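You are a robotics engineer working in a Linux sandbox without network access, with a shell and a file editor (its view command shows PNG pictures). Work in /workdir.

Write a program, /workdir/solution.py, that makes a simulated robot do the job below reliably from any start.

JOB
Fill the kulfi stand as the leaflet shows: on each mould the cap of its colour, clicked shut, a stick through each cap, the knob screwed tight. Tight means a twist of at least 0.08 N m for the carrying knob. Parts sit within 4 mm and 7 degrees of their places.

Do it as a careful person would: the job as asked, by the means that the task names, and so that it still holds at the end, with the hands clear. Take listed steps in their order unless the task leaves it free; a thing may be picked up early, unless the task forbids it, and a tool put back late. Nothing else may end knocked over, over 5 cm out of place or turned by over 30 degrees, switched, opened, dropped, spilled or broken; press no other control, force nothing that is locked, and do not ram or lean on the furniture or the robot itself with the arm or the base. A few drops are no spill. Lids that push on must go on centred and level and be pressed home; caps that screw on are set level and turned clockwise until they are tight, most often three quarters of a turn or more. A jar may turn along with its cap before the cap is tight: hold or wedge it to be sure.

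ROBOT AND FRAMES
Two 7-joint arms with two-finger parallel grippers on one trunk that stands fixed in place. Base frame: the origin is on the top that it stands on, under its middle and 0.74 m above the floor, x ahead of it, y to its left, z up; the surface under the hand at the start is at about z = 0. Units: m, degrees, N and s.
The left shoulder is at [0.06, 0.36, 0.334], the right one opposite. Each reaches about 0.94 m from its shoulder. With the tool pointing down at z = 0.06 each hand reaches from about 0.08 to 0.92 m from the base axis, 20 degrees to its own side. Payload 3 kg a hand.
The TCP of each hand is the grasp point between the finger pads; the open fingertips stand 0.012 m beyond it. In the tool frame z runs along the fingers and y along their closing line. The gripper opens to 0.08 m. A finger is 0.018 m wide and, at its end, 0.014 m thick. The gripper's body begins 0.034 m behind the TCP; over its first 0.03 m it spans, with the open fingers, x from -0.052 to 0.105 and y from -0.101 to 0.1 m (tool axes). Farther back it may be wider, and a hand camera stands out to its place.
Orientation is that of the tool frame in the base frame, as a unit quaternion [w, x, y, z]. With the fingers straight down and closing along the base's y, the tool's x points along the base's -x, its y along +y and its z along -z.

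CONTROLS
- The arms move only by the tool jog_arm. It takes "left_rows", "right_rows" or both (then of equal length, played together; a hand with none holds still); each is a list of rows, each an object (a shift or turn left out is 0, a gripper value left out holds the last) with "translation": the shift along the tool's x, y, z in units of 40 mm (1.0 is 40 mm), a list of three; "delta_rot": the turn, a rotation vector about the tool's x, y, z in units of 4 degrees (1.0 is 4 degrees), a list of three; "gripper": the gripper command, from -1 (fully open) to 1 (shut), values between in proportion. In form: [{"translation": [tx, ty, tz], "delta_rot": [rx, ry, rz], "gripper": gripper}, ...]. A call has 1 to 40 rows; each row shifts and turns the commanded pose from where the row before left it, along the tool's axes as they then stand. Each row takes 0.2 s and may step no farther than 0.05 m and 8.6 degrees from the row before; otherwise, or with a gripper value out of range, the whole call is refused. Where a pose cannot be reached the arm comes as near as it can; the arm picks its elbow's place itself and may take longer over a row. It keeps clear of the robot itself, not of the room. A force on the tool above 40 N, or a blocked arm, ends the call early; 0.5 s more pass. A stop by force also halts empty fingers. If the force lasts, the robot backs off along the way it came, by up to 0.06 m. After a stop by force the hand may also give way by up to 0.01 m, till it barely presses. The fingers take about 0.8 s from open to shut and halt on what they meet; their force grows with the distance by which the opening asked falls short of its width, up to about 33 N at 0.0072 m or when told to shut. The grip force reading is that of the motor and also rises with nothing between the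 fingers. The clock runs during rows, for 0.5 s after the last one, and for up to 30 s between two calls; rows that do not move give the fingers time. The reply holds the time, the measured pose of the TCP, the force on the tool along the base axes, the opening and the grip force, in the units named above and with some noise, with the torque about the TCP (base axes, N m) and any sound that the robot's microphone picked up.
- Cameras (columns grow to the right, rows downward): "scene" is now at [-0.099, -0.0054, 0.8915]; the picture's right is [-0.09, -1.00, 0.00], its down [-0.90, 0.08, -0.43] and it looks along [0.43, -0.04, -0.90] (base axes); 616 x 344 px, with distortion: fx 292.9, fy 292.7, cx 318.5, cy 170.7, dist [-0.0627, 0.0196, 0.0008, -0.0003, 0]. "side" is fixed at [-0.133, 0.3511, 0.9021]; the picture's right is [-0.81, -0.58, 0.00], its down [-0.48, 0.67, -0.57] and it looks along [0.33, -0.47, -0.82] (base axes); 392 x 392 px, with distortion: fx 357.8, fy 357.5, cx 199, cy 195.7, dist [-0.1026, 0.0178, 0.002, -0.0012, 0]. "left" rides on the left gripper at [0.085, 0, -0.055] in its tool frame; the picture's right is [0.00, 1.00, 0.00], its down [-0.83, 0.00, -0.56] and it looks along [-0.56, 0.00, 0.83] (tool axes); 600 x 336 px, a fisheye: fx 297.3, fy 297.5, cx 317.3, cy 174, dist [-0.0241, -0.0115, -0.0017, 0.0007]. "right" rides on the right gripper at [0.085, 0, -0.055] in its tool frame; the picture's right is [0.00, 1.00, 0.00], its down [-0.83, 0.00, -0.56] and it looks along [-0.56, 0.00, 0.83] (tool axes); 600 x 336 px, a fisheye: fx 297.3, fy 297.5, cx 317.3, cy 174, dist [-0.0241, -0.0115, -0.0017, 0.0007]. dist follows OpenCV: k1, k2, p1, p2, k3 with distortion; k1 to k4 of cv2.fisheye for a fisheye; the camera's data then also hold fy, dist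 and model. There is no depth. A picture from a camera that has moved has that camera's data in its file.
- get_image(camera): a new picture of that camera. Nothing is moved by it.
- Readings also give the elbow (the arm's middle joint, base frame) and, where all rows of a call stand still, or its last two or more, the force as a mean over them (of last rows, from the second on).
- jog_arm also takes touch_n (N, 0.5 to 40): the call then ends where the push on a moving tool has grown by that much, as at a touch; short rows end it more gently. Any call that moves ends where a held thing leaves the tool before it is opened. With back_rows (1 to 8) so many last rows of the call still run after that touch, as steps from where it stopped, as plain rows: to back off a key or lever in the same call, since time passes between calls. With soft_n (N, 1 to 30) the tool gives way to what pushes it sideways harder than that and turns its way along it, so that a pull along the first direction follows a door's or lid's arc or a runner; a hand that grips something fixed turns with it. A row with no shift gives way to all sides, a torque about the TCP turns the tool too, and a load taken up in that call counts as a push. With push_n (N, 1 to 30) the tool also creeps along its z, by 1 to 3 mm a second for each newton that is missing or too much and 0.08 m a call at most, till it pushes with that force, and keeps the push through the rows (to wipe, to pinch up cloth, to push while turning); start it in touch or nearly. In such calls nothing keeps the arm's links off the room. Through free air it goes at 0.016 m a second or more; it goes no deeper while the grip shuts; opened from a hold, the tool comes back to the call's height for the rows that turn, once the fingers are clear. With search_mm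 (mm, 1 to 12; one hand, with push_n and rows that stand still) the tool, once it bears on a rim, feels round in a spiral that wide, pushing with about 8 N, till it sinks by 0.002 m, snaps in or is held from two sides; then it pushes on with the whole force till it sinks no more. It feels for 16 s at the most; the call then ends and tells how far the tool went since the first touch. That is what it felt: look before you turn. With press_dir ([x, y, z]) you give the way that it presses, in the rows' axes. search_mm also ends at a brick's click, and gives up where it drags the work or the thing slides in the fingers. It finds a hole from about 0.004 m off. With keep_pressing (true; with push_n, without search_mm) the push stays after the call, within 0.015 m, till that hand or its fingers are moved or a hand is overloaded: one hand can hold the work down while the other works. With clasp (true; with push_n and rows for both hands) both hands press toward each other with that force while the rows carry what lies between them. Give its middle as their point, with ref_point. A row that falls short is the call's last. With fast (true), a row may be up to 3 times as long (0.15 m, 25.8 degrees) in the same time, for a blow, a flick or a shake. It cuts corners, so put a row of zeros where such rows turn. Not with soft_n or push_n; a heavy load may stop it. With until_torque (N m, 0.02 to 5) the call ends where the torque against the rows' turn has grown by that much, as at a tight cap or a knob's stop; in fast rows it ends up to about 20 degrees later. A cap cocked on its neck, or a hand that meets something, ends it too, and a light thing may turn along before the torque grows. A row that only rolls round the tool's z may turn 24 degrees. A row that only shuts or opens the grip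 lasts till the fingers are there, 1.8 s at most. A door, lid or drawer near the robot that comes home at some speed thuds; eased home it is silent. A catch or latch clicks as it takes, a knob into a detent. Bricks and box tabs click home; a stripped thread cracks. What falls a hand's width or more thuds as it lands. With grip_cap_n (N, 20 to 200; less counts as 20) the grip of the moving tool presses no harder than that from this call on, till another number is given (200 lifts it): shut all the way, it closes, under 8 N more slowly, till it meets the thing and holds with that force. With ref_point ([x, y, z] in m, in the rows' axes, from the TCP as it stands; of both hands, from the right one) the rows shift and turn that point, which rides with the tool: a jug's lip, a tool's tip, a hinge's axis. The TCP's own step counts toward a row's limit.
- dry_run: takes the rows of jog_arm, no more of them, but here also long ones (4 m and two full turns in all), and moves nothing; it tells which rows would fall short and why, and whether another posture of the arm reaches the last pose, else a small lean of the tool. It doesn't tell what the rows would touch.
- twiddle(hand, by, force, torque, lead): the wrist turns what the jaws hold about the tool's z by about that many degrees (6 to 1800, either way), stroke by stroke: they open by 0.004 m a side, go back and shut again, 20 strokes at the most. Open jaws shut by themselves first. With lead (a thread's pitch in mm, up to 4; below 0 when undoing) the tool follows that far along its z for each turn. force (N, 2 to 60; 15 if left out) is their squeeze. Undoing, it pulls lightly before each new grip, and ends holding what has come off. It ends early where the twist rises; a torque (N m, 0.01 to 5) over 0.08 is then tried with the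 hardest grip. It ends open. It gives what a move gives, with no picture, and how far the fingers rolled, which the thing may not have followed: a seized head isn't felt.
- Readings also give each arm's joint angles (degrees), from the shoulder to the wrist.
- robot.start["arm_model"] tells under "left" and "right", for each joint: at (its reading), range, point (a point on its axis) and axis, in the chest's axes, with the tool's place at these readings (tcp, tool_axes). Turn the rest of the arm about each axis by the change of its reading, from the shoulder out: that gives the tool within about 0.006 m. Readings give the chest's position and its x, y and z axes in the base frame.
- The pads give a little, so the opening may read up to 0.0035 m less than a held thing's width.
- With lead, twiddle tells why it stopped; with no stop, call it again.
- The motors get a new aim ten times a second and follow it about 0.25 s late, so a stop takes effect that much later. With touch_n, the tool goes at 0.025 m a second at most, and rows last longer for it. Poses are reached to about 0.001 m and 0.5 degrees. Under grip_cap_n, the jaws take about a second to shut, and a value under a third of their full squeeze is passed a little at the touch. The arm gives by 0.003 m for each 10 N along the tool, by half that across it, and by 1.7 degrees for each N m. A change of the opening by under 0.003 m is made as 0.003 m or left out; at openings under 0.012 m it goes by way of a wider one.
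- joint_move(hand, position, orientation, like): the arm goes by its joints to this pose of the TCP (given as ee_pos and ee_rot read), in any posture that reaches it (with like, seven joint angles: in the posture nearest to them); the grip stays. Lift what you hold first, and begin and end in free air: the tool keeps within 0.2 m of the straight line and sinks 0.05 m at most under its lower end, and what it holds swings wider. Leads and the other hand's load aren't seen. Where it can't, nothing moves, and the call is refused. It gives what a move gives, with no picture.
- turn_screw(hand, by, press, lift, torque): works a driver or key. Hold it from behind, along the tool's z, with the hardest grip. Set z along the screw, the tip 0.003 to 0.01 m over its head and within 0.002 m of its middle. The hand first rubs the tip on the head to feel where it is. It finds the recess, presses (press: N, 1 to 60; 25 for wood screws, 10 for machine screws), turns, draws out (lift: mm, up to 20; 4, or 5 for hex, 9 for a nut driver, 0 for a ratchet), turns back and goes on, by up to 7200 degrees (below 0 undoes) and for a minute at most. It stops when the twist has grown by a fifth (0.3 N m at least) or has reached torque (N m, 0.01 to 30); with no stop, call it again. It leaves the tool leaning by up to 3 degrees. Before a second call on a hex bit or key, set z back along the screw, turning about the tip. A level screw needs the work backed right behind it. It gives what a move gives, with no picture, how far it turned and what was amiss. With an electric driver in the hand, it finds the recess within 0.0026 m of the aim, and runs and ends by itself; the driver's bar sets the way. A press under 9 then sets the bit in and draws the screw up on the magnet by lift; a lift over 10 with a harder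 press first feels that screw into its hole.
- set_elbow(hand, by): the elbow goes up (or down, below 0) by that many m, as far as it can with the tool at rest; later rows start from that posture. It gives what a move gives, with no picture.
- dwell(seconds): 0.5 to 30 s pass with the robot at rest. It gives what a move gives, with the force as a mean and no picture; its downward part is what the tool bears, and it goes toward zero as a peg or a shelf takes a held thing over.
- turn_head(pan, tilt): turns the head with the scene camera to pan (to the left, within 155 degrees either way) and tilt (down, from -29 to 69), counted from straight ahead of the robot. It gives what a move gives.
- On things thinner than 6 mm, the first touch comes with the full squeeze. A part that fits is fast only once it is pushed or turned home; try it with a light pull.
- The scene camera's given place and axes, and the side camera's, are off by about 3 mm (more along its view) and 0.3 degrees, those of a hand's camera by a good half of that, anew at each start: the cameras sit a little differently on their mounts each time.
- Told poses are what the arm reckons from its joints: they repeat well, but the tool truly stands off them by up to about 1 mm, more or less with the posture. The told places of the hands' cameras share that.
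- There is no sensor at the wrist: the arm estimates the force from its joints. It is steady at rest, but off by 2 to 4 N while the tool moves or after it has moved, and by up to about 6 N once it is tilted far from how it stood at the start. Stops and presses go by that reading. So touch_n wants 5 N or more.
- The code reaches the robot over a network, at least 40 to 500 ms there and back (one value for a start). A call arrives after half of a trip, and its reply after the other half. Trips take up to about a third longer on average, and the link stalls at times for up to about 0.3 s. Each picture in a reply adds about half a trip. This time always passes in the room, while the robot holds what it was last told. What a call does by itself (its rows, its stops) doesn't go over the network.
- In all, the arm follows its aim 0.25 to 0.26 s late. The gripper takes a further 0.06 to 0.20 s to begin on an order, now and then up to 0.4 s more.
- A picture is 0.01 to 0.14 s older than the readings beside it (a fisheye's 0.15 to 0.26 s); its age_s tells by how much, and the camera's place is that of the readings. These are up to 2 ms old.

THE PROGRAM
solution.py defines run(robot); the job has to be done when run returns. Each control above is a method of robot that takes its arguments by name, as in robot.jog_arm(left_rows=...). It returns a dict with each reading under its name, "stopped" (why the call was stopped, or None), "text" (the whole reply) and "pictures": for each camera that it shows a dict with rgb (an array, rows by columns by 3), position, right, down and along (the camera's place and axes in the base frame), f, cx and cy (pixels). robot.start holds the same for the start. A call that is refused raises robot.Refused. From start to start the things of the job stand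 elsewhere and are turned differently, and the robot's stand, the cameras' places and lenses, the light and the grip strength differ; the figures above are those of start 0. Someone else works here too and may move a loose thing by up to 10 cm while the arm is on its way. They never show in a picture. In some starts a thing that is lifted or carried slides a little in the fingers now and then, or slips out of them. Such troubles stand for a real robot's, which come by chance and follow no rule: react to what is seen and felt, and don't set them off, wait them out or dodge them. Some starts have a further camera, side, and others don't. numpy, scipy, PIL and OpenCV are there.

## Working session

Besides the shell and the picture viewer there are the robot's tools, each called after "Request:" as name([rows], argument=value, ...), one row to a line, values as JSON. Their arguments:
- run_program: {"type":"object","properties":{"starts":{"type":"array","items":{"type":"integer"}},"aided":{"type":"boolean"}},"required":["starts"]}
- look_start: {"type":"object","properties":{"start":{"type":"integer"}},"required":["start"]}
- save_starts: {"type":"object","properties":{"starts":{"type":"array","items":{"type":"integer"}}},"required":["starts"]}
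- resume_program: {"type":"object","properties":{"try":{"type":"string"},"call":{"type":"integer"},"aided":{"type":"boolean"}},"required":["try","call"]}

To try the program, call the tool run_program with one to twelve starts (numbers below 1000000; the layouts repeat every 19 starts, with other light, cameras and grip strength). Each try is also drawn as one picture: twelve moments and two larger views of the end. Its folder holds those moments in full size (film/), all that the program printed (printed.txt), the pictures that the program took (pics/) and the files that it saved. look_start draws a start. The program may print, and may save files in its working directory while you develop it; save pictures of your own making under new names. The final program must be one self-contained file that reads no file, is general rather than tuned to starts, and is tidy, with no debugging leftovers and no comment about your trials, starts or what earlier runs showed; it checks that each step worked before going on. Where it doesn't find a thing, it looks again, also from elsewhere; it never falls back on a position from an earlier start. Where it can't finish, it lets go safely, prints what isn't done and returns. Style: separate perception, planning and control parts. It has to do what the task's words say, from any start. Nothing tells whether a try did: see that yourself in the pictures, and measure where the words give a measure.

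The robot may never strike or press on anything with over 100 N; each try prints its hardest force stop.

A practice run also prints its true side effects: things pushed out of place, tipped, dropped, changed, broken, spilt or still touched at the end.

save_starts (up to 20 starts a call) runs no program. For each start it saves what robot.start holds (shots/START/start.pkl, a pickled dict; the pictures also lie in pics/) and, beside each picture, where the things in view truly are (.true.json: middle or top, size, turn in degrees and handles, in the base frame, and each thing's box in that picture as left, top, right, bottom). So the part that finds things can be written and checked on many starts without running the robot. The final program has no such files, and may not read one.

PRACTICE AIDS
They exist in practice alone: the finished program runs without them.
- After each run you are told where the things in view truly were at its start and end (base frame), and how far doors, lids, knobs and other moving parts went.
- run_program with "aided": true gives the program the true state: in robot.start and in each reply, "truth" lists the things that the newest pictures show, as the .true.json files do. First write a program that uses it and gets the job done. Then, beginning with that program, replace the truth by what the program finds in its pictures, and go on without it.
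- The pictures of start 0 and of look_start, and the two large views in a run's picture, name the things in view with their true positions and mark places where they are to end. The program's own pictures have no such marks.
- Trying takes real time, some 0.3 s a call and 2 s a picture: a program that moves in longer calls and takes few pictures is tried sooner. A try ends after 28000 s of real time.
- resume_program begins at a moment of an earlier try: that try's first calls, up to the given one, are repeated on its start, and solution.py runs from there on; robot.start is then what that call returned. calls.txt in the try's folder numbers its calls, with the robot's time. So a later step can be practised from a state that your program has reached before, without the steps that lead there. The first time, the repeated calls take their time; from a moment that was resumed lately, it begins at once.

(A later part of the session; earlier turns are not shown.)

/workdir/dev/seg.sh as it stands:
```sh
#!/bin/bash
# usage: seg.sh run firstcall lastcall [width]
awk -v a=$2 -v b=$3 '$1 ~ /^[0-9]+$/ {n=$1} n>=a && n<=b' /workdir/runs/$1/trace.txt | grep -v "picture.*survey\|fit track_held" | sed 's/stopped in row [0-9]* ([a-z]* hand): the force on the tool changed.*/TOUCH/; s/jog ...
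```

Request:
run_program(starts=[6,8,11,49,50,51,52,53,54,55,56,57], aided=true)

```text
start 6: the program ran to its end; ended at 1363 s after 708 calls; force stops 0; side effects: none; picture: runs/034_start6/film.png
truly, at the start (base frame, m): kulfi stand middle [0.387, 0.016, 0.074], turned 117.0 degrees; mango mould middle [0.303, 0.215, 0.048], turned -90.0 degrees; bamboo stick middle [0.417, -0.196, 0.074], turned -79.0 degrees; pista mould middle [0.443, 0.375, 0.048], turned -90.0 degrees; bamboo stick middle [0.426, -0.245, 0.074], turned -79.0 degrees; rose mould middle [0.378, 0.285, 0.048], turned -90.0 degrees; bamboo stick middle [0.435, -0.294, 0.074], turned -79.0 degrees; malai mould middle [0.403, 0.185, 0.048], turned 91.0 degrees; bamboo stick middle [0.444, -0.343, 0.074], turned -79.0 degrees; jamun mould middle [0.243, 0.376, 0.048], turned -34.0 degrees; bamboo stick middle [0.454, -0.392, 0.074], turned -79.0 degrees; yellow mould cap middle [0.333, -0.293, 0.016], turned -79.0 degrees; green mould cap middle [0.246, -0.314, 0.016], turned -79.0 degrees; pink mould cap middle [0.322, -0.208, 0.016], turned -79.0 degrees; white mould cap middle [0.235, -0.23, 0.016], turned -79.0 degrees; purple mould cap middle [0.266, -0.397, 0.016], turned -79.0 degrees
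truly, at the end (base frame, m): kulfi stand middle [0.387, 0.016, 0.074], turned 117.0 degrees; mango mould middle [0.323, 0.026, 0.056], turned -99.0 degrees; bamboo stick middle [0.324, 0.025, 0.086], turned -47.0 degrees; pista mould middle [0.358, -0.042, 0.056], turned -86.0 degrees; bamboo stick middle [0.433, -0.029, 0.086], turned -81.0 degrees; rose mould middle [0.432, -0.029, 0.056], turned -88.0 degrees; bamboo stick middle [0.445, 0.045, 0.086], turned -70.0 degrees; malai mould middle [0.445, 0.045, 0.056], turned 83.0 degrees; bamboo stick middle [0.358, -0.042, 0.086], turned -72.0 degrees; jamun mould middle [0.377, 0.078, 0.056], turned 68.0 degrees; bamboo stick middle [0.378, 0.079, 0.086], turned 73.0 degrees; yellow mould cap middle [0.323, 0.026, 0.102], turned -58.0 degrees; green mould cap middle [0.358, -0.042, 0.102], turned -90.0 degrees; pink mould cap middle [0.432, -0.029, 0.102], turned -74.0 degrees; white mould cap middle [0.445, 0.045, 0.102], turned -111.0 degrees; purple mould cap middle [0.377, 0.078, 0.103], turned -10.0 degrees
green cap: the green cap is not where it was; looking again
green cap: there is no way to carry the cap; looking again

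start 8: the program ran to its end; ended at 1424 s after 790 calls; force stops 0; side effects: none; picture: runs/034_start8/film.png
truly, at the start (base frame, m): kulfi stand middle [0.405, -0.061, 0.074], turned -94.0 degrees; mango mould middle [0.303, 0.165, 0.048], turned -90.0 degrees; bamboo stick middle [0.443, -0.25, 0.074], turned -86.0 degrees; pista mould middle [0.443, 0.325, 0.048], turned -90.0 degrees; bamboo stick middle [0.446, -0.3, 0.074], turned -86.0 degrees; rose mould middle [0.378, 0.235, 0.048], turned -90.0 degrees; bamboo stick middle [0.45, -0.349, 0.074], turned -86.0 degrees; malai mould middle [0.46, 0.137, 0.048], turned 14.0 degrees; bamboo stick middle [0.453, -0.399, 0.074], turned -86.0 degrees; jamun mould middle [0.179, 0.206, 0.044], turned -78.0 degrees; bamboo stick middle [0.457, -0.449, 0.074], turned -86.0 degrees; yellow mould cap middle [0.349, -0.336, 0.016], turned -86.0 degrees; green mould cap middle [0.259, -0.348, 0.016], turned -86.0 degrees; pink mould cap middle [0.348, -0.251, 0.016], turned -86.0 degrees; white mould cap middle [0.258, -0.263, 0.016], turned -86.0 degrees; purple mould cap middle [0.27, -0.432, 0.016], turned -86.0 degrees
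truly, at the end (base frame, m): kulfi stand middle [0.405, -0.061, 0.074], turned -94.0 degrees; mango mould middle [0.341, -0.056, 0.056], turned -94.0 degrees; bamboo stick middle [0.421, -0.145, 0.015], turned -175.0 degrees; pista mould middle [0.381, -0.121, 0.056], turned -82.0 degrees; bamboo stick middle [0.381, -0.121, 0.086], turned -76.0 degrees; rose mould middle [0.454, -0.102, 0.056], turned -84.0 degrees; bamboo stick middle [0.455, -0.102, 0.086], turned -86.0 degrees; malai mould middle [0.46, -0.027, 0.056], turned 11.0 degrees; bamboo stick middle [0.461, -0.027, 0.086], turned 23.0 degrees; jamun mould middle [0.39, 0.001, 0.056], turned 41.0 degrees; bamboo stick middle [0.34, -0.057, 0.086], turned -49.0 degrees; yellow mould cap middle [0.341, -0.056, 0.102], turned -56.0 degrees; green mould cap middle [0.381, -0.121, 0.102], turned -150.0 degrees; pink mould cap middle [0.454, -0.102, 0.102], turned -66.0 degrees; white mould cap middle [0.46, -0.027, 0.102], turned -84.0 degrees; purple mould cap middle [0.39, 0.001, 0.102], turned -87.0 degrees
white cap: the white cap is not where it was; looking again
purple stick: the stick is not to be seen; looking again
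purple stick: the stick is not to be seen; looking again
purple stick: the stick is not to be seen; looking again
purple stick: the stick is not to be seen; looking again
purple stick: the stick is not to be seen; looking again
purple stick: the stick is not to be seen; looking again
Not done: purple stick (the stick is not to be seen)

start 11: the program ran to its end; ended at 1673 s after 763 calls; force stops 0; side effects: none; picture: runs/034_start11/film.png
truly, at the start (base frame, m): kulfi stand middle [0.392, 0.026, 0.074], turned 103.0 degrees; mango mould middle [0.303, 0.215, 0.048], turned -90.0 degrees; bamboo stick middle [0.427, -0.18, 0.074], turned -87.0 degrees; pista mould middle [0.443, 0.375, 0.048], turned -90.0 degrees; bamboo stick middle [0.429, -0.23, 0.074], turned -87.0 degrees; rose mould middle [0.378, 0.285, 0.048], turned -90.0 degrees; bamboo stick middle [0.432, -0.28, 0.074], turned -87.0 degrees; malai mould middle [0.447, 0.222, 0.048], turned 71.0 degrees; bamboo stick middle [0.435, -0.33, 0.074], turned -87.0 degrees; jamun mould middle [0.246, 0.353, 0.048], turned -174.0 degrees; bamboo stick middle [0.438, -0.38, 0.074], turned -87.0 degrees; yellow mould cap middle [0.331, -0.266, 0.016], turned -87.0 degrees; green mould cap middle [0.242, -0.276, 0.016], turned -87.0 degrees; pink mould cap middle [0.332, -0.18, 0.016], turned -87.0 degrees; white mould cap middle [0.242, -0.19, 0.016], turned -87.0 degrees; purple mould cap middle [0.251, -0.36, 0.016], turned -87.0 degrees
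truly, at the end (base frame, m): kulfi stand middle [0.392, 0.026, 0.074], turned 103.0 degrees; mango mould middle [0.333, 0.051, 0.056], turned -100.0 degrees; bamboo stick middle [0.334, 0.05, 0.086], turned -68.0 degrees; pista mould middle [0.35, -0.023, 0.056], turned -86.0 degrees; bamboo stick middle [0.426, -0.03, 0.086], turned -85.0 degrees; rose mould middle [0.425, -0.03, 0.056], turned -89.0 degrees; bamboo stick middle [0.467, -0.183, 0.011], turned -166.0 degrees; malai mould middle [0.455, 0.04, 0.056], turned 70.0 degrees; bamboo stick middle [0.455, 0.04, 0.086], turned 85.0 degrees; jamun mould middle [0.398, 0.089, 0.056], turned -89.0 degrees; bamboo stick middle [0.35, -0.023, 0.086], turned -86.0 degrees; yellow mould cap middle [0.333, 0.051, 0.102], turned -70.0 degrees; green mould cap middle [0.35, -0.023, 0.102], turned 121.0 degrees; pink mould cap middle [0.425, -0.03, 0.102], turned -86.0 degrees; white mould cap middle [0.455, 0.04, 0.102], turned -128.0 degrees; purple mould cap middle [0.398, 0.089, 0.102], turned 23.0 degrees
purple stick: there is no way to take the bamboo stick; looking again
purple stick: there is no way to take the bamboo stick; looking again
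purple stick: there is no way to take the bamboo stick; looking again
purple stick: there is no way to take the bamboo stick; looking again
purple stick: there is no way to take the bamboo stick; looking again
purple stick: there is no way to take the bamboo stick; looking again
Not done: purple stick (there is no way to take the bamboo stick)

start 49: the program ran to its end; ended at 1077 s after 537 calls; force stops 0; side effects: none; picture: runs/034_start49/film.png
truly, at the start (base frame, m): kulfi stand middle [0.392, 0.026, 0.074], turned 103.0 degrees; mango mould middle [0.303, 0.215, 0.048], turned -90.0 degrees; bamboo stick middle [0.427, -0.18, 0.074], turned -87.0 degrees; pista mould middle [0.443, 0.375, 0.048], turned -90.0 degrees; bamboo stick middle [0.429, -0.23, 0.074], turned -87.0 degrees; rose mould middle [0.378, 0.285, 0.048], turned -90.0 degrees; bamboo stick middle [0.432, -0.28, 0.074], turned -87.0 degrees; malai mould middle [0.447, 0.222, 0.048], turned 71.0 degrees; bamboo stick middle [0.435, -0.33, 0.074], turned -87.0 degrees; jamun mould middle [0.246, 0.353, 0.048], turned -174.0 degrees; bamboo stick middle [0.438, -0.38, 0.074], turned -87.0 degrees; yellow mould cap middle [0.331, -0.266, 0.016], turned -87.0 degrees; green mould cap middle [0.242, -0.276, 0.016], turned -87.0 degrees; pink mould cap middle [0.332, -0.18, 0.016], turned -87.0 degrees; white mould cap middle [0.242, -0.19, 0.016], turned -87.0 degrees; purple mould cap middle [0.251, -0.36, 0.016], turned -87.0 degrees
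truly, at the end (base frame, m): kulfi stand middle [0.392, 0.025, 0.074], turned 103.0 degrees; mango mould middle [0.333, 0.051, 0.056], turned -100.0 degrees; bamboo stick middle [0.334, 0.051, 0.086], turned -68.0 degrees; pista mould middle [0.35, -0.022, 0.056], turned -86.0 degrees; bamboo stick middle [0.455, 0.04, 0.086], turned -30.0 degrees; rose mould middle [0.425, -0.03, 0.056], turned -90.0 degrees; bamboo stick middle [0.399, 0.09, 0.086], turned -66.0 degrees; malai mould middle [0.455, 0.039, 0.056], turned 71.0 degrees; bamboo stick middle [0.35, -0.023, 0.086], turned -97.0 degrees; jamun mould middle [0.399, 0.089, 0.056], turned -90.0 degrees; bamboo stick middle [0.425, -0.031, 0.086], turned -76.0 degrees; yellow mould cap middle [0.333, 0.051, 0.102], turned -69.0 degrees; green mould cap middle [0.35, -0.022, 0.102], turned 107.0 degrees; pink mould cap middle [0.425, -0.03, 0.102], turned -86.0 degrees; white mould cap middle [0.455, 0.039, 0.102], turned -134.0 degrees; purple mould cap middle [0.399, 0.089, 0.102], turned 23.0 degrees

start 50: the program ran to its end; ended at 1070 s after 534 calls; force stops 0; side effects: none; picture: runs/034_start50/film.png
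truly, at the start (base frame, m): kulfi stand middle [0.34, 0.065, 0.074], turned -70.0 degrees; mango mould middle [0.303, 0.265, 0.048], turned -90.0 degrees; bamboo stick middle [0.423, -0.142, 0.074], turned -91.0 degrees; pista mould middle [0.443, 0.425, 0.048], turned -90.0 degrees; bamboo stick middle [0.422, -0.192, 0.074], turned -91.0 degrees; rose mould middle [0.378, 0.335, 0.048], turned -90.0 degrees; bamboo stick middle [0.422, -0.242, 0.074], turned -91.0 degrees; malai mould middle [0.463, 0.255, 0.048], turned -90.0 degrees; bamboo stick middle [0.421, -0.292, 0.074], turned -91.0 degrees; jamun mould middle [0.321, 0.473, 0.048], turned -13.0 degrees; bamboo stick middle [0.421, -0.342, 0.074], turned -91.0 degrees; yellow mould cap middle [0.322, -0.221, 0.016], turned -91.0 degrees; green mould cap middle [0.232, -0.225, 0.016], turned -91.0 degrees; pink mould cap middle [0.328, -0.136, 0.016], turned -91.0 degrees; white mould cap middle [0.238, -0.14, 0.016], turned -91.0 degrees; purple mould cap middle [0.236, -0.31, 0.016], turned -91.0 degrees
truly, at the end (base frame, m): kulfi stand middle [0.341, 0.064, 0.074], turned -70.0 degrees; mango mould middle [0.281, 0.043, 0.056], turned -115.0 degrees; bamboo stick middle [0.28, 0.043, 0.086], turned -25.0 degrees; pista mould middle [0.342, 0.001, 0.056], turned 178.0 degrees; bamboo stick middle [0.376, 0.118, 0.086], turned 10.0 degrees; rose mould middle [0.402, 0.046, 0.056], turned -75.0 degrees; bamboo stick middle [0.301, 0.115, 0.086], turned -85.0 degrees; malai mould middle [0.377, 0.118, 0.056], turned -89.0 degrees; bamboo stick middle [0.342, 0.001, 0.086], turned -89.0 degrees; jamun mould middle [0.301, 0.115, 0.056], turned -153.0 degrees; bamboo stick middle [0.401, 0.046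, 0.086], turned -62.0 degrees; yellow mould cap middle [0.281, 0.043, 0.102], turned -100.0 degrees; green mould cap middle [0.342, 0.001, 0.102], turned 146.0 degrees; pink mould cap middle [0.402, 0.046, 0.102], turned -45.0 degrees; white mould cap middle [0.377, 0.118, 0.102], turned -90.0 degrees; purple mould cap middle [0.301, 0.115, 0.102], turned 30.0 degrees

start 51: the program ran to its end; ended at 1056 s after 569 calls; force stops 0; side effects: none; picture: runs/034_start51/film.png
truly, at the start (base frame, m): kulfi stand middle [0.405, 0.063, 0.074], turned 72.0 degrees; mango mould middle [0.293, 0.273, 0.048], turned -87.0 degrees; bamboo stick middle [0.46, -0.137, 0.074], turned -89.0 degrees; pista mould middle [0.425, 0.44, 0.048], turned -87.0 degrees; bamboo stick middle [0.461, -0.187, 0.074], turned -89.0 degrees; rose mould middle [0.364, 0.347, 0.048], turned -87.0 degrees; bamboo stick middle [0.463, -0.237, 0.074], turned -89.0 degrees; malai mould middle [0.413, 0.265, 0.048], turned -131.0 degrees; bamboo stick middle [0.464, -0.287, 0.074], turned -89.0 degrees; jamun mould middle [0.321, 0.41, 0.048], turned 135.0 degrees; bamboo stick middle [0.465, -0.337, 0.074], turned -89.0 degrees; yellow mould cap middle [0.362, -0.22, 0.016], turned -89.0 degrees; green mould cap middle [0.272, -0.227, 0.016], turned -89.0 degrees; pink mould cap middle [0.365, -0.135, 0.016], turned -89.0 degrees; white mould cap middle [0.275, -0.142, 0.016], turned -89.0 degrees; purple mould cap middle [0.28, -0.312, 0.016], turned -89.0 degrees
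truly, at the end (base frame, m): kulfi stand middle [0.405, 0.063, 0.074], turned 72.0 degrees; mango mould middle [0.343, 0.042, 0.056], turned -104.0 degrees; bamboo stick middle [0.343, 0.042, 0.086], turned -25.0 degrees; pista mould middle [0.405, -0.002, 0.056], turned 150.0 degrees; bamboo stick middle [0.442, 0.115, 0.086], turned 11.0 degrees; rose mould middle [0.465, 0.043, 0.056], turned -91.0 degrees; bamboo stick middle [0.368, 0.115, 0.086], turned -87.0 degrees; malai mould middle [0.443, 0.115, 0.056], turned -117.0 degrees; bamboo stick middle [0.465, 0.042, 0.086], turned -61.0 degrees; jamun mould middle [0.368, 0.115, 0.056], turned -27.0 degrees; bamboo stick middle [0.405, -0.002, 0.086], turned -88.0 degrees; yellow mould cap middle [0.343, 0.042, 0.102], turned -30.0 degrees; green mould cap middle [0.405, -0.002, 0.102], turned 140.0 degrees; pink mould cap middle [0.465, 0.043, 0.102], turned -153.0 degrees; white mould cap middle [0.443, 0.115, 0.102], turned -94.0 degrees; purple mould cap middle [0.368, 0.115, 0.102], turned 7.0 degrees
pink cap: the pink cap is not where it was; looking again

start 52: the program ran to its end; ended at 1261 s after 660 calls; force stops 0; side effects: none; picture: runs/034_start52/film.png
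truly, at the start (base frame, m): kulfi stand middle [0.334, -0.091, 0.074], turned -5.0 degrees; mango mould middle [0.292, 0.123, 0.048], turned -88.0 degrees; bamboo stick middle [0.416, -0.276, 0.074], turned -85.0 degrees; pista mould middle [0.425, 0.288, 0.048], turned -88.0 degrees; bamboo stick middle [0.421, -0.326, 0.074], turned -85.0 degrees; rose mould middle [0.364, 0.196, 0.048], turned -88.0 degrees; bamboo stick middle [0.425, -0.376, 0.074], turned -85.0 degrees; malai mould middle [0.439, 0.085, 0.048], turned -115.0 degrees; bamboo stick middle [0.43, -0.426, 0.074], turned -85.0 degrees; jamun mould middle [0.231, 0.268, 0.048], turned 18.0 degrees; bamboo stick middle [0.435, -0.475, 0.074], turned -85.0 degrees; yellow mould cap middle [0.324, -0.365, 0.016], turned -85.0 degrees; green mould cap middle [0.235, -0.379, 0.016], turned -85.0 degrees; pink mould cap middle [0.321, -0.28, 0.016], turned -85.0 degrees; white mould cap middle [0.232, -0.294, 0.016], turned -85.0 degrees; purple mould cap middle [0.248, -0.463, 0.016], turned -85.0 degrees
truly, at the end (base frame, m): kulfi stand middle [0.334, -0.091, 0.074], turned -5.0 degrees; mango mould middle [0.271, -0.105, 0.056], turned -98.0 degrees; bamboo stick middle [0.271, -0.105, 0.086], turned -33.0 degrees; pista mould middle [0.328, -0.156, 0.056], turned -93.0 degrees; bamboo stick middle [0.377, -0.043, 0.086], turned -49.0 degrees; rose mould middle [0.392, -0.117, 0.056], turned -102.0 degrees; bamboo stick middle [0.393, -0.117, 0.086], turned -69.0 degrees; malai mould middle [0.377, -0.043, 0.056], turned -112.0 degrees; bamboo stick middle [0.328, -0.156, 0.086], turned -81.0 degrees; jamun mould middle [0.3, -0.036, 0.056], turned -179.0 degrees; bamboo stick middle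 [0.3, -0.036, 0.086], turned -81.0 degrees; yellow mould cap middle [0.271, -0.105, 0.102], turned -37.0 degrees; green mould cap middle [0.328, -0.156, 0.102], turned -180.0 degrees; pink mould cap middle [0.392, -0.117, 0.102], turned -47.0 degrees; white mould cap middle [0.377, -0.043, 0.102], turned -105.0 degrees; purple mould cap middle [0.3, -0.036, 0.102], turned -28.0 degrees
green mould: the mould is not to be seen on the stand; looking again
purple cap: there is no way to carry the cap; looking again

start 53: the program ran to its end; ended at 1023 s after 548 calls; force stops 0; side effects: none; picture: runs/034_start53/film.png
truly, at the start (base frame, m): kulfi stand middle [0.406, -0.055, 0.074], turned -88.0 degrees; mango mould middle [0.284, 0.154, 0.048], turned -92.0 degrees; bamboo stick middle [0.463, -0.26, 0.074], turned -91.0 degrees; pista mould middle [0.43, 0.309, 0.048], turned -92.0 degrees; bamboo stick middle [0.462, -0.31, 0.074], turned -91.0 degrees; rose mould middle [0.362, 0.221, 0.048], turned -92.0 degrees; bamboo stick middle [0.461, -0.36, 0.074], turned -91.0 degrees; malai mould middle [0.468, 0.104, 0.048], turned -49.0 degrees; bamboo stick middle [0.46, -0.41, 0.074], turned -91.0 degrees; jamun mould middle [0.235, 0.315, 0.048], turned -103.0 degrees; bamboo stick middle [0.459, -0.46, 0.074], turned -91.0 degrees; yellow mould cap middle [0.362, -0.338, 0.016], turned -91.0 degrees; green mould cap middle [0.272, -0.341, 0.016], turned -91.0 degrees; pink mould cap middle [0.368, -0.253, 0.016], turned -91.0 degrees; white mould cap middle [0.278, -0.256, 0.016], turned -91.0 degrees; purple mould cap middle [0.275, -0.426, 0.016], turned -91.0 degrees
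truly, at the end (base frame, m): kulfi stand middle [0.406, -0.056, 0.074], turned -89.0 degrees; mango mould middle [0.342, -0.058, 0.056], turned -90.0 degrees; bamboo stick middle [0.342, -0.058, 0.086], turned -44.0 degrees; pista mould middle [0.388, -0.118, 0.056], turned -94.0 degrees; bamboo stick middle [0.46, -0.092, 0.086], turned -80.0 degrees; rose mould middle [0.459, -0.092, 0.056], turned -116.0 degrees; bamboo stick middle [0.457, -0.017, 0.086], turned -54.0 degrees; malai mould middle [0.457, -0.017, 0.056], turned -46.0 degrees; bamboo stick middle [0.388, -0.118, 0.086], turned -92.0 degrees; jamun mould middle [0.385, 0.005, 0.056], turned -19.0 degrees; bamboo stick middle [0.385, 0.004, 0.086], turned -88.0 degrees; yellow mould cap middle [0.342, -0.058, 0.102], turned -45.0 degrees; green mould cap middle [0.388, -0.118, 0.102], turned 124.0 degrees; pink mould cap middle [0.459, -0.092, 0.102], turned -66.0 degrees; white mould cap middle [0.457, -0.017, 0.102], turned -103.0 degrees; purple mould cap middle [0.385, 0.005, 0.102], turned -35.0 degrees

start 54: the program ran to its end; ended at 1329 s after 668 calls; force stops 0; side effects: none; picture: runs/034_start54/film.png
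truly, at the start (base frame, m): kulfi stand middle [0.352, 0.122, 0.074], turned -4.0 degrees; mango mould middle [0.283, 0.31, 0.048], turned -90.0 degrees; bamboo stick middle [0.422, -0.08, 0.074], turned -84.0 degrees; pista mould middle [0.422, 0.471, 0.048], turned -90.0 degrees; bamboo stick middle [0.427, -0.13, 0.074], turned -84.0 degrees; rose mould middle [0.358, 0.38, 0.048], turned -90.0 degrees; bamboo stick middle [0.433, -0.179, 0.074], turned -84.0 degrees; malai mould middle [0.4, 0.323, 0.048], turned -95.0 degrees; bamboo stick middle [0.438, -0.229, 0.074], turned -84.0 degrees; jamun mould middle [0.264, 0.429, 0.048], turned -41.0 degrees; bamboo stick middle [0.443, -0.279, 0.074], turned -84.0 degrees; yellow mould cap middle [0.331, -0.17, 0.016], turned -84.0 degrees; green mould cap middle [0.242, -0.184, 0.016], turned -84.0 degrees; pink mould cap middle [0.327, -0.085, 0.016], turned -84.0 degrees; white mould cap middle [0.238, -0.099, 0.016], turned -84.0 degrees; purple mould cap middle [0.256, -0.268, 0.016], turned -84.0 degrees
truly, at the end (base frame, m): kulfi stand middle [0.352, 0.122, 0.074], turned -4.0 degrees; mango mould middle [0.289, 0.105, 0.056], turned -106.0 degrees; bamboo stick middle [0.29, 0.105, 0.086], turned -29.0 degrees; pista mould middle [0.348, 0.058, 0.056], turned -50.0 degrees; bamboo stick middle [0.412, 0.098, 0.086], turned -58.0 degrees; rose mould middle [0.412, 0.098, 0.056], turned -108.0 degrees; bamboo stick middle [0.317, 0.176, 0.086], turned -78.0 degrees; malai mould middle [0.393, 0.171, 0.056], turned -95.0 degrees; bamboo stick middle [0.393, 0.171, 0.086], turned -90.0 degrees; jamun mould middle [0.318, 0.177, 0.056], turned 128.0 degrees; bamboo stick middle [0.348, 0.057, 0.086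], turned -93.0 degrees; yellow mould cap middle [0.289, 0.105, 0.102], turned -34.0 degrees; green mould cap middle [0.348, 0.058, 0.102], turned 8.0 degrees; pink mould cap middle [0.412, 0.098, 0.102], turned -46.0 degrees; white mould cap middle [0.393, 0.171, 0.102], turned -57.0 degrees; purple mould cap middle [0.318, 0.177, 0.102], turned 33.0 degrees
green cap: there is no way to carry the cap; looking again
white cap: the white cap is not where it was; looking again
purple cap: there is no way to carry the cap; looking again

start 55: the program ran to its end; ended at 1032 s after 535 calls; force stops 0; side effects: none; picture: runs/034_start55/film.png
truly, at the start (base frame, m): kulfi stand middle [0.352, 0.001, 0.074], turned -110.0 degrees; mango mould middle [0.3, 0.219, 0.048], turned -89.0 degrees; bamboo stick middle [0.437, -0.201, 0.074], turned -88.0 degrees; pista mould middle [0.436, 0.381, 0.048], turned -89.0 degrees; bamboo stick middle [0.439, -0.251, 0.074], turned -88.0 degrees; rose mould middle [0.373, 0.29, 0.048], turned -89.0 degrees; bamboo stick middle [0.441, -0.301, 0.074], turned -88.0 degrees; malai mould middle [0.4, 0.185, 0.048], turned -39.0 degrees; bamboo stick middle [0.443, -0.351, 0.074], turned -88.0 degrees; jamun mould middle [0.247, 0.352, 0.048], turned 179.0 degrees; bamboo stick middle [0.445, -0.401, 0.074], turned -88.0 degrees; yellow mould cap middle [0.341, -0.285, 0.016], turned -88.0 degrees; green mould cap middle [0.251, -0.294, 0.016], turned -88.0 degrees; pink mould cap middle [0.342, -0.2, 0.016], turned -88.0 degrees; white mould cap middle [0.252, -0.209, 0.016], turned -88.0 degrees; purple mould cap middle [0.259, -0.379, 0.016], turned -88.0 degrees
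truly, at the end (base frame, m): kulfi stand middle [0.352, 0.0, 0.074], turned -110.0 degrees; mango mould middle [0.292, 0.023, 0.056], turned -94.0 degrees; bamboo stick middle [0.292, 0.022, 0.086], turned -63.0 degrees; pista mould middle [0.313, -0.05, 0.056], turned -95.0 degrees; bamboo stick middle [0.354, 0.064, 0.086], turned -66.0 degrees; rose mould middle [0.389, -0.053, 0.056], turned -87.0 degrees; bamboo stick middle [0.415, 0.018, 0.086], turned -26.0 degrees; malai mould middle [0.415, 0.018, 0.056], turned -44.0 degrees; bamboo stick middle [0.313, -0.049, 0.086], turned -95.0 degrees; jamun mould middle [0.355, 0.064, 0.056], turned -92.0 degrees; bamboo stick middle [0.389, -0.053, 0.086], turned -76.0 degrees; yellow mould cap middle [0.292, 0.023, 0.102], turned -68.0 degrees; green mould cap middle [0.313, -0.05, 0.102], turned 179.0 degrees; pink mould cap middle [0.389, -0.053, 0.102], turned -84.0 degrees; white mould cap middle [0.415, 0.018, 0.102], turned -131.0 degrees; purple mould cap middle [0.355, 0.064, 0.102], turned -34.0 degrees

start 56: the program ran to its end; ended at 1228 s after 598 calls; force stops 0; side effects: none; picture: runs/034_start56/film.png
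truly, at the start (base frame, m): kulfi stand middle [0.403, -0.086, 0.074], turned -122.0 degrees; mango mould middle [0.303, 0.115, 0.048], turned -90.0 degrees; bamboo stick middle [0.438, -0.305, 0.074], turned -93.0 degrees; pista mould middle [0.443, 0.275, 0.048], turned -90.0 degrees; bamboo stick middle [0.436, -0.355, 0.074], turned -93.0 degrees; rose mould middle [0.378, 0.185, 0.048], turned -90.0 degrees; bamboo stick middle [0.433, -0.405, 0.074], turned -93.0 degrees; malai mould middle [0.463, 0.105, 0.048], turned -90.0 degrees; bamboo stick middle [0.43, -0.455, 0.074], turned -93.0 degrees; jamun mould middle [0.118, 0.176, 0.044], turned -17.0 degrees; bamboo stick middle [0.428, -0.504, 0.074], turned -93.0 degrees; yellow mould cap middle [0.334, -0.379, 0.016], turned -93.0 degrees; green mould cap middle [0.244, -0.379, 0.016], turned -93.0 degrees; pink mould cap middle [0.344, -0.295, 0.016], turned -93.0 degrees; white mould cap middle [0.254, -0.295, 0.016], turned -93.0 degrees; purple mould cap middle [0.245, -0.464, 0.016], turned -93.0 degrees
truly, at the end (base frame, m): kulfi stand middle [0.402, -0.086, 0.074], turned -122.0 degrees; mango mould middle [0.347, -0.053, 0.056], turned -101.0 degrees; bamboo stick middle [0.347, -0.053, 0.086], turned -77.0 degrees; pista mould middle [0.353, -0.128, 0.056], turned -96.0 degrees; bamboo stick middle [0.426, -0.146, 0.086], turned -83.0 degrees; rose mould middle [0.426, -0.145, 0.056], turned -82.0 degrees; bamboo stick middle [0.467, -0.081, 0.086], turned -92.0 degrees; malai mould middle [0.466, -0.081, 0.056], turned -85.0 degrees; bamboo stick middle [0.353, -0.127, 0.086], turned -98.0 degrees; jamun mould middle [0.417, -0.024, 0.056], turned 84.0 degrees; bamboo stick middle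 [0.418, -0.024, 0.086], turned -44.0 degrees; yellow mould cap middle [0.347, -0.053, 0.102], turned -80.0 degrees; green mould cap middle [0.353, -0.128, 0.102], turned -5.0 degrees; pink mould cap middle [0.426, -0.145, 0.102], turned -96.0 degrees; white mould cap middle [0.466, -0.081, 0.102], turned -138.0 degrees; purple mould cap middle [0.417, -0.024, 0.102], turned -7.0 degrees
green cap: the green cap is not where it was; looking again

start 57: the program ran to its end; ended at 1088 s after 546 calls; force stops 0; side effects: none; picture: runs/034_start57/film.png
truly, at the start (base frame, m): kulfi stand middle [0.342, -0.079, 0.074], turned -169.0 degrees; mango mould middle [0.303, 0.115, 0.048], turned -90.0 degrees; bamboo stick middle [0.426, -0.292, 0.074], turned -83.0 degrees; pista mould middle [0.443, 0.275, 0.048], turned -90.0 degrees; bamboo stick middle [0.433, -0.341, 0.074], turned -83.0 degrees; rose mould middle [0.378, 0.185, 0.048], turned -90.0 degrees; bamboo stick middle [0.439, -0.391, 0.074], turned -83.0 degrees; malai mould middle [0.448, 0.115, 0.048], turned 121.0 degrees; bamboo stick middle [0.445, -0.441, 0.074], turned -83.0 degrees; jamun mould middle [0.164, 0.201, 0.044], turned 107.0 degrees; bamboo stick middle [0.451, -0.49, 0.074], turned -83.0 degrees; yellow mould cap middle [0.337, -0.383, 0.016], turned -83.0 degrees; green mould cap middle [0.248, -0.399, 0.016], turned -83.0 degrees; pink mould cap middle [0.332, -0.298, 0.016], turned -83.0 degrees; white mould cap middle [0.243, -0.314, 0.016], turned -83.0 degrees; purple mould cap middle [0.264, -0.483, 0.016], turned -83.0 degrees
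truly, at the end (base frame, m): kulfi stand middle [0.342, -0.079, 0.074], turned -169.0 degrees; mango mould middle [0.278, -0.071, 0.056], turned -97.0 degrees; bamboo stick middle [0.279, -0.071, 0.086], turned -49.0 degrees; pista mould middle [0.315, -0.137, 0.056], turned -85.0 degrees; bamboo stick middle [0.399, -0.048, 0.086], turned -13.0 degrees; rose mould middle [0.389, -0.122, 0.056], turned -88.0 degrees; bamboo stick middle [0.329, -0.016, 0.086], turned -84.0 degrees; malai mould middle [0.399, -0.048, 0.056], turned 119.0 degrees; bamboo stick middle [0.389, -0.123, 0.086], turned -85.0 degrees; jamun mould middle [0.33, -0.016, 0.056], turned -138.0 degrees; bamboo stick middle [0.314, -0.138, 0.086], turned -75.0 degrees; yellow mould cap middle [0.278, -0.071, 0.102], turned -55.0 degrees; green mould cap middle [0.315, -0.137, 0.102], turned 147.0 degrees; pink mould cap middle [0.389, -0.122, 0.102], turned -71.0 degrees; white mould cap middle [0.399, -0.048, 0.102], turned -104.0 degrees; purple mould cap middle [0.33, -0.016, 0.102], turned 49.0 degrees
```

```bash
cd /workdir; python3 dev/sum.py 034
```

```text
034_start6 t1362 real 1704 cpu 148 conf {'mould': 0.46, 'cap': 0.42, 'knob': 0.48, 'stick': 0.41} search pu-mould
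      @15: joint_move was refused: it found no way there; nothing moved
      green-cap@263: the green cap is not where it was
      green-cap@403: there is no way to carry the cap
      green-cap@452: SLID cap by [1.7 0.1 0.5] turn 3.8 
      purple-stick@668: the held stick can't be made out
034_start8 t1424 real 1874 cpu 204 conf {'mould': 0.36, 'cap': 0.42, 'knob': 0.48, 'stick': 0.42} search 
      @16: joint_move was refused: it found no way there; nothing moved
      drop-green-stick@58: thud
      white-cap@346: the white cap is not where it was
      purple-stick@632: the stick is not to be seen
      purple-stick@658: the stick is not to be seen
      purple-stick@684: the stick is not to be seen
      purple-stick@710: the stick is not to be seen
      purple-stick@736: the stick is not to be seen
      purple-stick@762: the stick is not to be seen
   >> Not done: purple stick (the stick is not to be seen)
034_start11 t1673 real 1953 cpu 230 conf {'mould': 0.42, 'cap': 0.42, 'knob': 0.42, 'stick': 0.43} search 
      @16: joint_move was refused: it found no way there; nothing moved
      drop-purple-stick@43: thud
      purple-mould@223: SLID mould by [-2.7 0. 2.9] turn 0.0 
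      purple-stick@606: there is no way to take the bamboo stick
      purple-stick@632: there is no way to take the bamboo stick
      purple-stick@658: there is no way to take the bamboo stick
      purple-stick@684: there is no way to take the bamboo stick
      purple-stick@710: there is no way to take the bamboo stick
      purple-stick@736: there is no way to take the bamboo stick
   >> Not done: purple stick (there is no way to take the bamboo stick)
034_start49 t1077 real 1401 cpu 88 conf {'mould': 0.39, 'cap': 0.44, 'knob': 0.51, 'stick': 0.45} search wh-mould
      @17: joint_move was refused: it found no way there; nothing moved
      yellow-cap@202: SLID cap by [-1.2 -0.1 2.6] turn 1.0 
034_start50 t1070 real 1395 cpu 94 conf {'mould': 0.38, 'cap': 0.41, 'knob': 0.49, 'stick': 0.46} search pi-cap
      @17: joint_move was refused: it found no way there; nothing moved
034_start51 t1056 real 1383 cpu 97 conf {'mould': 0.41, 'cap': 0.41, 'knob': 0.56, 'stick': 0.47} search pi-cap
      @17: joint_move was refused: it found no way there; nothing moved
      green-cap@232: SLID cap by [-2. 0. 2.] turn 0.0 
      pink-cap@260: the pink cap is not where it was
034_start52 t1261 real 1584 cpu 123 conf {'mould': 0.26, 'cap': 0.44, 'knob': 0.51, 'stick': 0.31} search 
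      @16: joint_move was refused: it found no way there; nothing moved
      green-mould@71: SLID mould by [-3. 0.1 1.7] turn 0.0 
      green-mould@84: the mould is not to be seen on the stand
      purple-cap@413: there is no way to carry the cap
034_start53 t1023 real 1354 cpu 85 conf {'mould': 0.34, 'cap': 0.35, 'knob': 0.46, 'stick': 0.39} search wh-mould
      @16: joint_move was refused: it found no way there; nothing moved
      green-cap@236: SLID cap by [-3.4 0. 3.6] turn 0.2 
      purple-cap@342: SLID cap by [-4.6 -0.1 3.1] turn 0.0 
      black-knob@378: SLID knob by [-1.1 -0.1 1.4] turn 3.9 
034_start54 t1329 real 1619 cpu 132 conf {'mould': 0.35, 'cap': 0.45, 'knob': 0.46, 'stick': 0.45} search 
      @17: joint_move was refused: it found no way there; nothing moved
      green-mould@75: SLID mould by [-2.4 -0.4 1.4] turn 0.0 
      green-cap@232: there is no way to carry the cap
      white-cap@307: the white cap is not where it was
      purple-cap@347: there is no way to carry the cap
034_start55 t1032 real 1325 cpu 90 conf {'mould': 0.41, 'cap': 0.42, 'knob': 0.53, 'stick': 0.41} search 
      @16: joint_move was refused: it found no way there; nothing moved
      purple-cap@335: SLID cap by [-3.5 -0. 1.9] turn 0.0 
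034_start56 t1228 real 1577 cpu 108 conf {'mould': 0.4, 'cap': 0.42, 'knob': 0.5, 'stick': 0.44} search ye-mould pi-cap
      @16: joint_move was refused: it found no way there; nothing moved
      purple-mould@167: SLID mould by [-1.6 0.1 2.4] turn 0.0 
      green-cap@227: the green cap is not where it was
034_start57 t1088 real 1406 cpu 90 conf {'mould': 0.34, 'cap': 0.41, 'knob': 0.5, 'stick': 0.42} search 
      @16: joint_move was refused: it found no way there; nothing moved
```

```bash
cd /workdir; dev/seg.sh 034_start54 218 240 230; echo; dev/seg.sh 034_start54 335 352 230; echo;  dev/seg.sh 034_start52 398 416 230
```

```text
220 t394.6 l j3 [0.2913 0.1027 0.3102] [14. 0.2] F[-1.1 -0.3 -1.2] w0.0227 q[63,-36,-14,155,-9,61,70] 
221 t398.7 l joi [ 0.2899 -0.1374 0.3105] [-134.8 0. ] F[ 0.2 1.9 -1.5] w0.0227 q[10,2,56,120,-2,59,-68] 7.5 
222 t400.1 l j4 [ 0.2397 -0.1863 0.2204] [-134.7 0.2] F[-0.7 -0.1 1. ] w0.0227 q[22,20,52,119,-20,50,-49] 
223 t401.3 l j1 [ 0.2397 -0.186 0.2206] [-135.1 0.1] F[-0.2 0. 0.5] w0.0682 q[22,20,52,119,-20,50,-49] 
224 t402.2 l j1 [ 0.2397 -0.186 0.2206] [-135.1 0.1] F[-0.1 0.1 0.5] w0.0682 q[22,20,52,119,-20,50,-49] 
 picture 39 green-cap sight<grasp
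 fit track_part n1 r10 support 0.62 foot [ 0.2424 -0.1843 0.004 ] moved [-1.7 2.4 0. ] turn [0. 0. 0.]
227 t410.6 l j6 ouch_n=7.0 [ 0.2421 -0.1843 0.0587] [-135.1 0. ] F[-1.9 -0.1 0.8] w0.0682 q[34,38,36,119,-39,35,-38] 
 picture 40 green-cap sight<grasp
 fit track_part n1 r10 support 0.44 foot [ 0.2418 -0.1845 0.004 ] moved [ 0.2 -0.6 0. ] turn [0. 0. 0.]
230 t414.2 l j2 ouch_n=7.0 [ 0.242 -0.1842 0.0188] [-135. 0.] F[ 0.1 -0.1 2.3] w0.0682 q[37,43,32,117,-42,32,-35] 
231 t415.8 l j1 [ 0.2419 -0.1843 0.0189] [-135.1 0. ] F[ 0.1 -0.1 2.4] w0.049 q[37,43,32,117,-42,32,-35] 
232 t417.8 l j7 [ 0.242 -0.1846 0.2208] [-135. 0.] F[ 1.4 0.5 -0.8] w0.049 q[22,19,51,120,-20,50,-50] 
!! there is no way to carry the cap
233 t422.9 l j20 [0.474 0.366 0.2208] [-143.7 0.3] F[ 0.6 -0.3 -0.2] w0.049 q[-23,-14,23,151,8,42,-150] 
 picture 41 green-cap look_at_held<look_at_held
 truth: green mould cap [0.242, -0.184, 0.016] -> [0.473, 0.366, 0.218] tilt 0 yaw -93.0
 held cap by [-1.3 -0. 1. ] turn 0.1 foot in tool [-1.3 -0. 15.9]
236 t431.4 l j5 ouch_n=7.0 [0.475 0.3664 0.0703] [-143.9 -1.1] F[-1. -0.3 0. ] w0.049 q[-25,13,21,152,-14,17,-135] 
237 t433.7 l j2 ouch_n=7.0 [0.4749 0.3667 0.028 ] [-143.7 -1.1] F[-1.1 -0.5 0.7] w0.049 q[-19,21,14,150,-22,11,-129] 
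238 t435.8 l j8 ouch_n=7.0 [0.4752 0.3667 0.0187] [-143.7 -1.1] F[-1.2 0.3 0.4] w0.049 q[-18,23,12,149,-23,10,-128] ["TOUCH
239 t436.8 l j1 [0.4752 0.3667 0.0186] [-143.7 -1.1] F[-1.4 0.4 0.4] w0.0682 q[-18,23,12,149,-23,10,-128] 
240 t438.8 l j7 [0.4749 0.3668 0.22 ] [-143.7 -1.1] F[-2.1 0.8 -1.3] w0.0682 q[-28,-14,27,150,10,43,-152] 

335 t614.6 l joi [0.4584 0.1111 0.3938] [-81.5 36.1] F[-0.2 0.7 -0.4] w0.0682 q[17,5,24,103,-20,105,-42] 5.0 
336 t617.0 l joi [ 0.3178 -0.2402 0.3105] [-164.9 0. ] F[-1.5 0.1 0.5] w0.0682 q[9,56,85,92,-56,85,-68] 3.1 
337 t618.5 l j4 [ 0.2534 -0.27 0.22 ] [-164.9 0.1] F[ 0.1 1.5 -0.2] w0.0682 q[16,60,78,96,-61,77,-59] 
338 t619.3 l j1 [ 0.2535 -0.2697 0.2203] [-164.9 0. ] F[ 0.3 1.5 -0.1] w0.0682 q[16,60,78,96,-61,77,-60] 
339 t620.1 l j1 [ 0.2536 -0.2697 0.2203] [-164.9 0. ] F[ 0.3 1.5 -0.2] w0.0682 q[16,60,78,96,-61,77,-60] 
 picture 62 purple-cap sight<grasp
 fit track_part n1 r10 support 0.59 foot [ 0.256 -0.2688 0.004 ] moved [-1.2 2. 0. ] turn [0. 0. 0.]
342 t628.6 l j6 ouch_n=7.0 [ 0.256 -0.2685 0.0587] [-164.9 0. ] F[-0.2 0.1 1.5] w0.0682 q[21,71,65,96,-71,65,-57] 
 picture 63 purple-cap sight<grasp
 fit track_part n1 r10 support 0.47 foot [ 0.2554 -0.2685 0.004 ] moved [-0.3 -0.6 0. ] turn [0. 0. 0.]
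345 t632.2 l j2 ouch_n=7.0 [ 0.2556 -0.2685 0.0188] [-164.9 0. ] F[-0.1 0.3 1.4] w0.0682 q[22,74,62,94,-74,62,-56] 
346 t633.9 l j1 [ 0.2555 -0.2686 0.019 ] [-164.9 0. ] F[-0.1 0.4 1.5] w0.049 q[22,74,62,94,-74,62,-56] 
347 t636.1 l j7 [ 0.255 -0.2686 0.2201] [-164.9 0. ] F[-0.9 1.4 -1.2] w0.049 q[16,60,78,96,-60,77,-60] 
!! there is no way to carry the cap
348 t642.0 l j24 [ 0.3541 -0.1744 0.2201] [-0.5 0.1] F[-2.3 -0.7 -2. ] w0.049 q[4,36,64,110,-38,59,85] 
 picture 64 purple-cap look_at_held<look_at_held
 truth: purple mould cap [0.256, -0.268, 0.016] -> [0.354, -0.174, 0.217] tilt 0 yaw 81.0
 held cap by [-0.9 -0. 1.1] turn 0.0 foot in tool [-1.1 0. 16.1]
351 t650.4 l j5 ouch_n=7.0 [ 0.3525 -0.1735 0.0706] [0.1 0.6] F[-1. -0.4 0.6] w0.049 q[14,49,50,110,-51,47,92] 
352 t652.7 l j2 ouch_n=7.0 [ 0.3529 -0.1735 0.0287] [0.1 0.6] F[ 0.1 1. -0.6] w0.049 q[17,53,45,108,-54,44,94] 

398 t696.3 r j8 ouch_n=7.0 [0.3836 0.1261 0.0219] [ 0.1 39. ] F[-0.9 2.4 -0.3] w0.0488 q[31,51,20,95,14,65,39] ["TOUCH
399 t697.3 r j1 [0.3836 0.126 0.0219] [-0. 39.2] F[-0.9 2.8 -0.7] w0.0677 q[31,51,20,95,14,65,39] 
400 t699.3 r j7 [0.3822 0.1261 0.2198] [-0. 39.] F[-0.1 1.6 -0.1] w0.0677 q[27,31,24,96,18,82,44] 
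401 t701.0 r j3 [0.3812 0.1267 0.3105] [-0.1 38.5] F[-0.4 0.8 -1.8] w0.0677 q[26,25,25,91,19,91,48] 
402 t703.0 r joi [0.3841 0.126 0.3098] [60. -0.3] F[-1.3 0.9 -1.6] w0.0677 q[40,8,17,113,-2,60,-2] 2.8 
403 t704.2 r j3 [0.3842 0.1258 0.22 ] [59.9 -0.2] F[-1.6 1.3 -0.1] w0.0677 q[40,14,16,118,-5,48,0] 
404 t705.0 r j1 [0.3839 0.1257 0.22 ] [59.9 -0.2] F[-1.8 0.8 -0.4] w0.0677 q[40,14,16,118,-5,48,0] 
405 t705.8 r j1 [0.3839 0.1257 0.22 ] [59.9 -0.2] F[-1.7 0.8 -0.3] w0.0677 q[40,14,16,118,-5,48,0] 
 picture 72 purple-cap sight<grasp
 truth: purple mould cap [0.385, 0.126, 0.214] -> [0.384, 0.126, 0.016] tilt 0 yaw -40.0
 fit track_part n1 r10 support 0.58 foot [0.3844 0.126 0.004 ] moved [0. 0.4 0. ] turn [0. 0. 0.]
408 t714.2 r j6 ouch_n=7.0 [0.3843 0.126 0.0585] [59.9 -0.2] F[-0.4 1.3 1.3] w0.0677 q[45,32,10,119,-11,30,4] 
 picture 73 purple-cap sight<grasp
 fit track_part n1 r10 support 0.35 foot [0.3833 0.1258 0.004 ] moved [ 0.1 -1.1 0. ] turn [0. 0. 0.]
411 t717.8 r j2 ouch_n=7.0 [0.3832 0.1255 0.0189] [59.9 -0.2] F[-1. 0.4 0.2] w0.0677 q[46,37,9,118,-13,26,5] 
412 t719.5 r j1 [0.3832 0.1253 0.0187] [59.9 -0.2] F[-1.1 0.7 0.4] w0.0488 q[46,37,9,118,-13,26,5] 
413 t721.5 r j7 [0.3833 0.1253 0.2208] [59.9 -0.2] F[-0.5 1.7 -2. ] w0.0488 q[41,14,15,118,-5,48,0] 
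!! there is no way to carry the cap
414 t723.2 r j3 [0.3834 0.216 0.2213] [72. -0.1] F[-0.5 0.2 -1.7] w0.0488 q[45,27,18,100,-9,55,-6] 
 picture 74 purple-cap look_at_held<look_at_held
 truth: purple mould cap [0.384, 0.126, 0.016] -> [0.384, 0.216, 0.218] tilt 0 yaw -28.0
 held cap by [-1.5 -0.1 0.9] turn 0.8 foot in tool [-1.7 -0.1 15.6]
```

```bash
cd /workdir; dev/seg.sh 034_start52 80 85 230; grep -n "check_home" runs/034_start52/trace.txt | head -4; grep -B3 -A3 "locate.*support 0.3[0-3]" runs/034_start52/trace.txt | grep "picture.*check_home"; grep "survey:" runs/034_start8/trace.txt | tail -3 | cut -c1-300;  grep "survey:" runs/034_start11/trace.txt | tail -2 | cut -c1-300; grep "truth: stick" runs/034_start8/trace.txt | tail -1; grep "truth: stick" runs/034_start11/trace.txt | tail -1;  grep "picture" runs/034_start8/trace.txt | tail -8; grep "picture" runs/034_start11/trace.txt | tail -8
```

```text
80 t127.3 r j1 ouch_n=7.0 [ 0.328 -0.156 0.106] [85.1 -0.3] F[ 0.1 0.2 -1. ] w0.0422 q[44,-5,-8,168,-2,17,-47] 
81 t129.5 r j8 ouch_n=7.0 [ 0.3281 -0.1558 0.0917] [85.1 -0.3] F[-1.3 2.2 -0.4] w0.0422 q[45,-1,-8,167,0,14,-48] 
82 t130.5 r j2 ouch_n=7.0 [ 0.3279 -0.1555 0.0914] [85.1 -0.3] F[-1.2 1.2 0.6] w0.0422 q[45,-1,-8,167,0,13,-48] ["TOUCH
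83 t131.6 r j1 [ 0.328 -0.1556 0.0913] [84.9 -0.4] F[-1.5 1.5 0.6] w0.0644 q[45,-1,-8,167,1,13,-48] 
84 t133.2 r j5 [ 0.3276 -0.1558 0.2197] [84.9 -0.4] F[-1.3 0.8 -0.6] w0.0644 q[42,-28,-6,165,-4,43,-45] 
 picture 17 green-mould check_home<take_step
 truth: pista mould [0.329, -0.156, 0.114] -> [0.328, -0.156, 0.056] tilt 0 yaw -93.0
 fit track_stand n13 r10 support 0.34 foot [ 0.3343 -0.0894 0. ] moved [0.5 0.4 0. ] turn [ 0. 0. -0.1]
 fit locate n1 r6 support 0.26 foot [ 0.3283 -0.1539 0.012 ] moved [-0. -0.8 0. ] turn [0. 0. 0.]
!! the mould is not to be seen on the stand
64:   picture 12 yellow-mould check_home<take_step
108:   picture 17 green-mould check_home<take_step
177:   picture 29 pink-mould check_home<take_step
221:   picture 34 white-mould check_home<take_step
   picture 100 green-stick check_home<take_step
   survey: Stand(centre=array([ 0.404, -0.062]), angle=np.float64(176.0)) 
   survey: Stand(centre=array([ 0.404, -0.062]), angle=np.float64(176.0)) 
   survey: Stand(centre=array([ 0.404, -0.062]), angle=np.float64(176.0)) 
   survey: Stand(centre=array([0.39 , 0.026]), angle=np.float64(156.0)) bamboo-stick[ 0.487 -0.25 ]T90B107
   survey: Stand(centre=array([0.392, 0.026]), angle=np.float64(156.0)) bamboo-stick[ 0.483 -0.25 ]T96B102
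      truth: stick [0.461, -0.027, 0.086] tilt 179
      truth: stick [0.455, 0.04, 0.086] tilt 180
   picture 143 purple-stick survey<attempt
   picture 144 purple-stick check_home<finds_at_home
   picture 145 purple-stick survey<attempt
   picture 146 purple-stick survey<attempt
   picture 147 purple-stick survey<attempt
   picture 148 purple-stick survey<attempt
   picture 149 purple-stick survey<attempt
   picture 150 purple-stick survey<attempt
   picture 135 purple-stick survey<attempt
   picture 136 purple-stick check_home<finds_at_home
   picture 137 purple-stick survey<attempt
   picture 138 purple-stick survey<attempt
   picture 139 purple-stick survey<attempt
   picture 140 purple-stick survey<attempt
   picture 141 purple-stick survey<attempt
   picture 142 purple-stick survey<attempt
```

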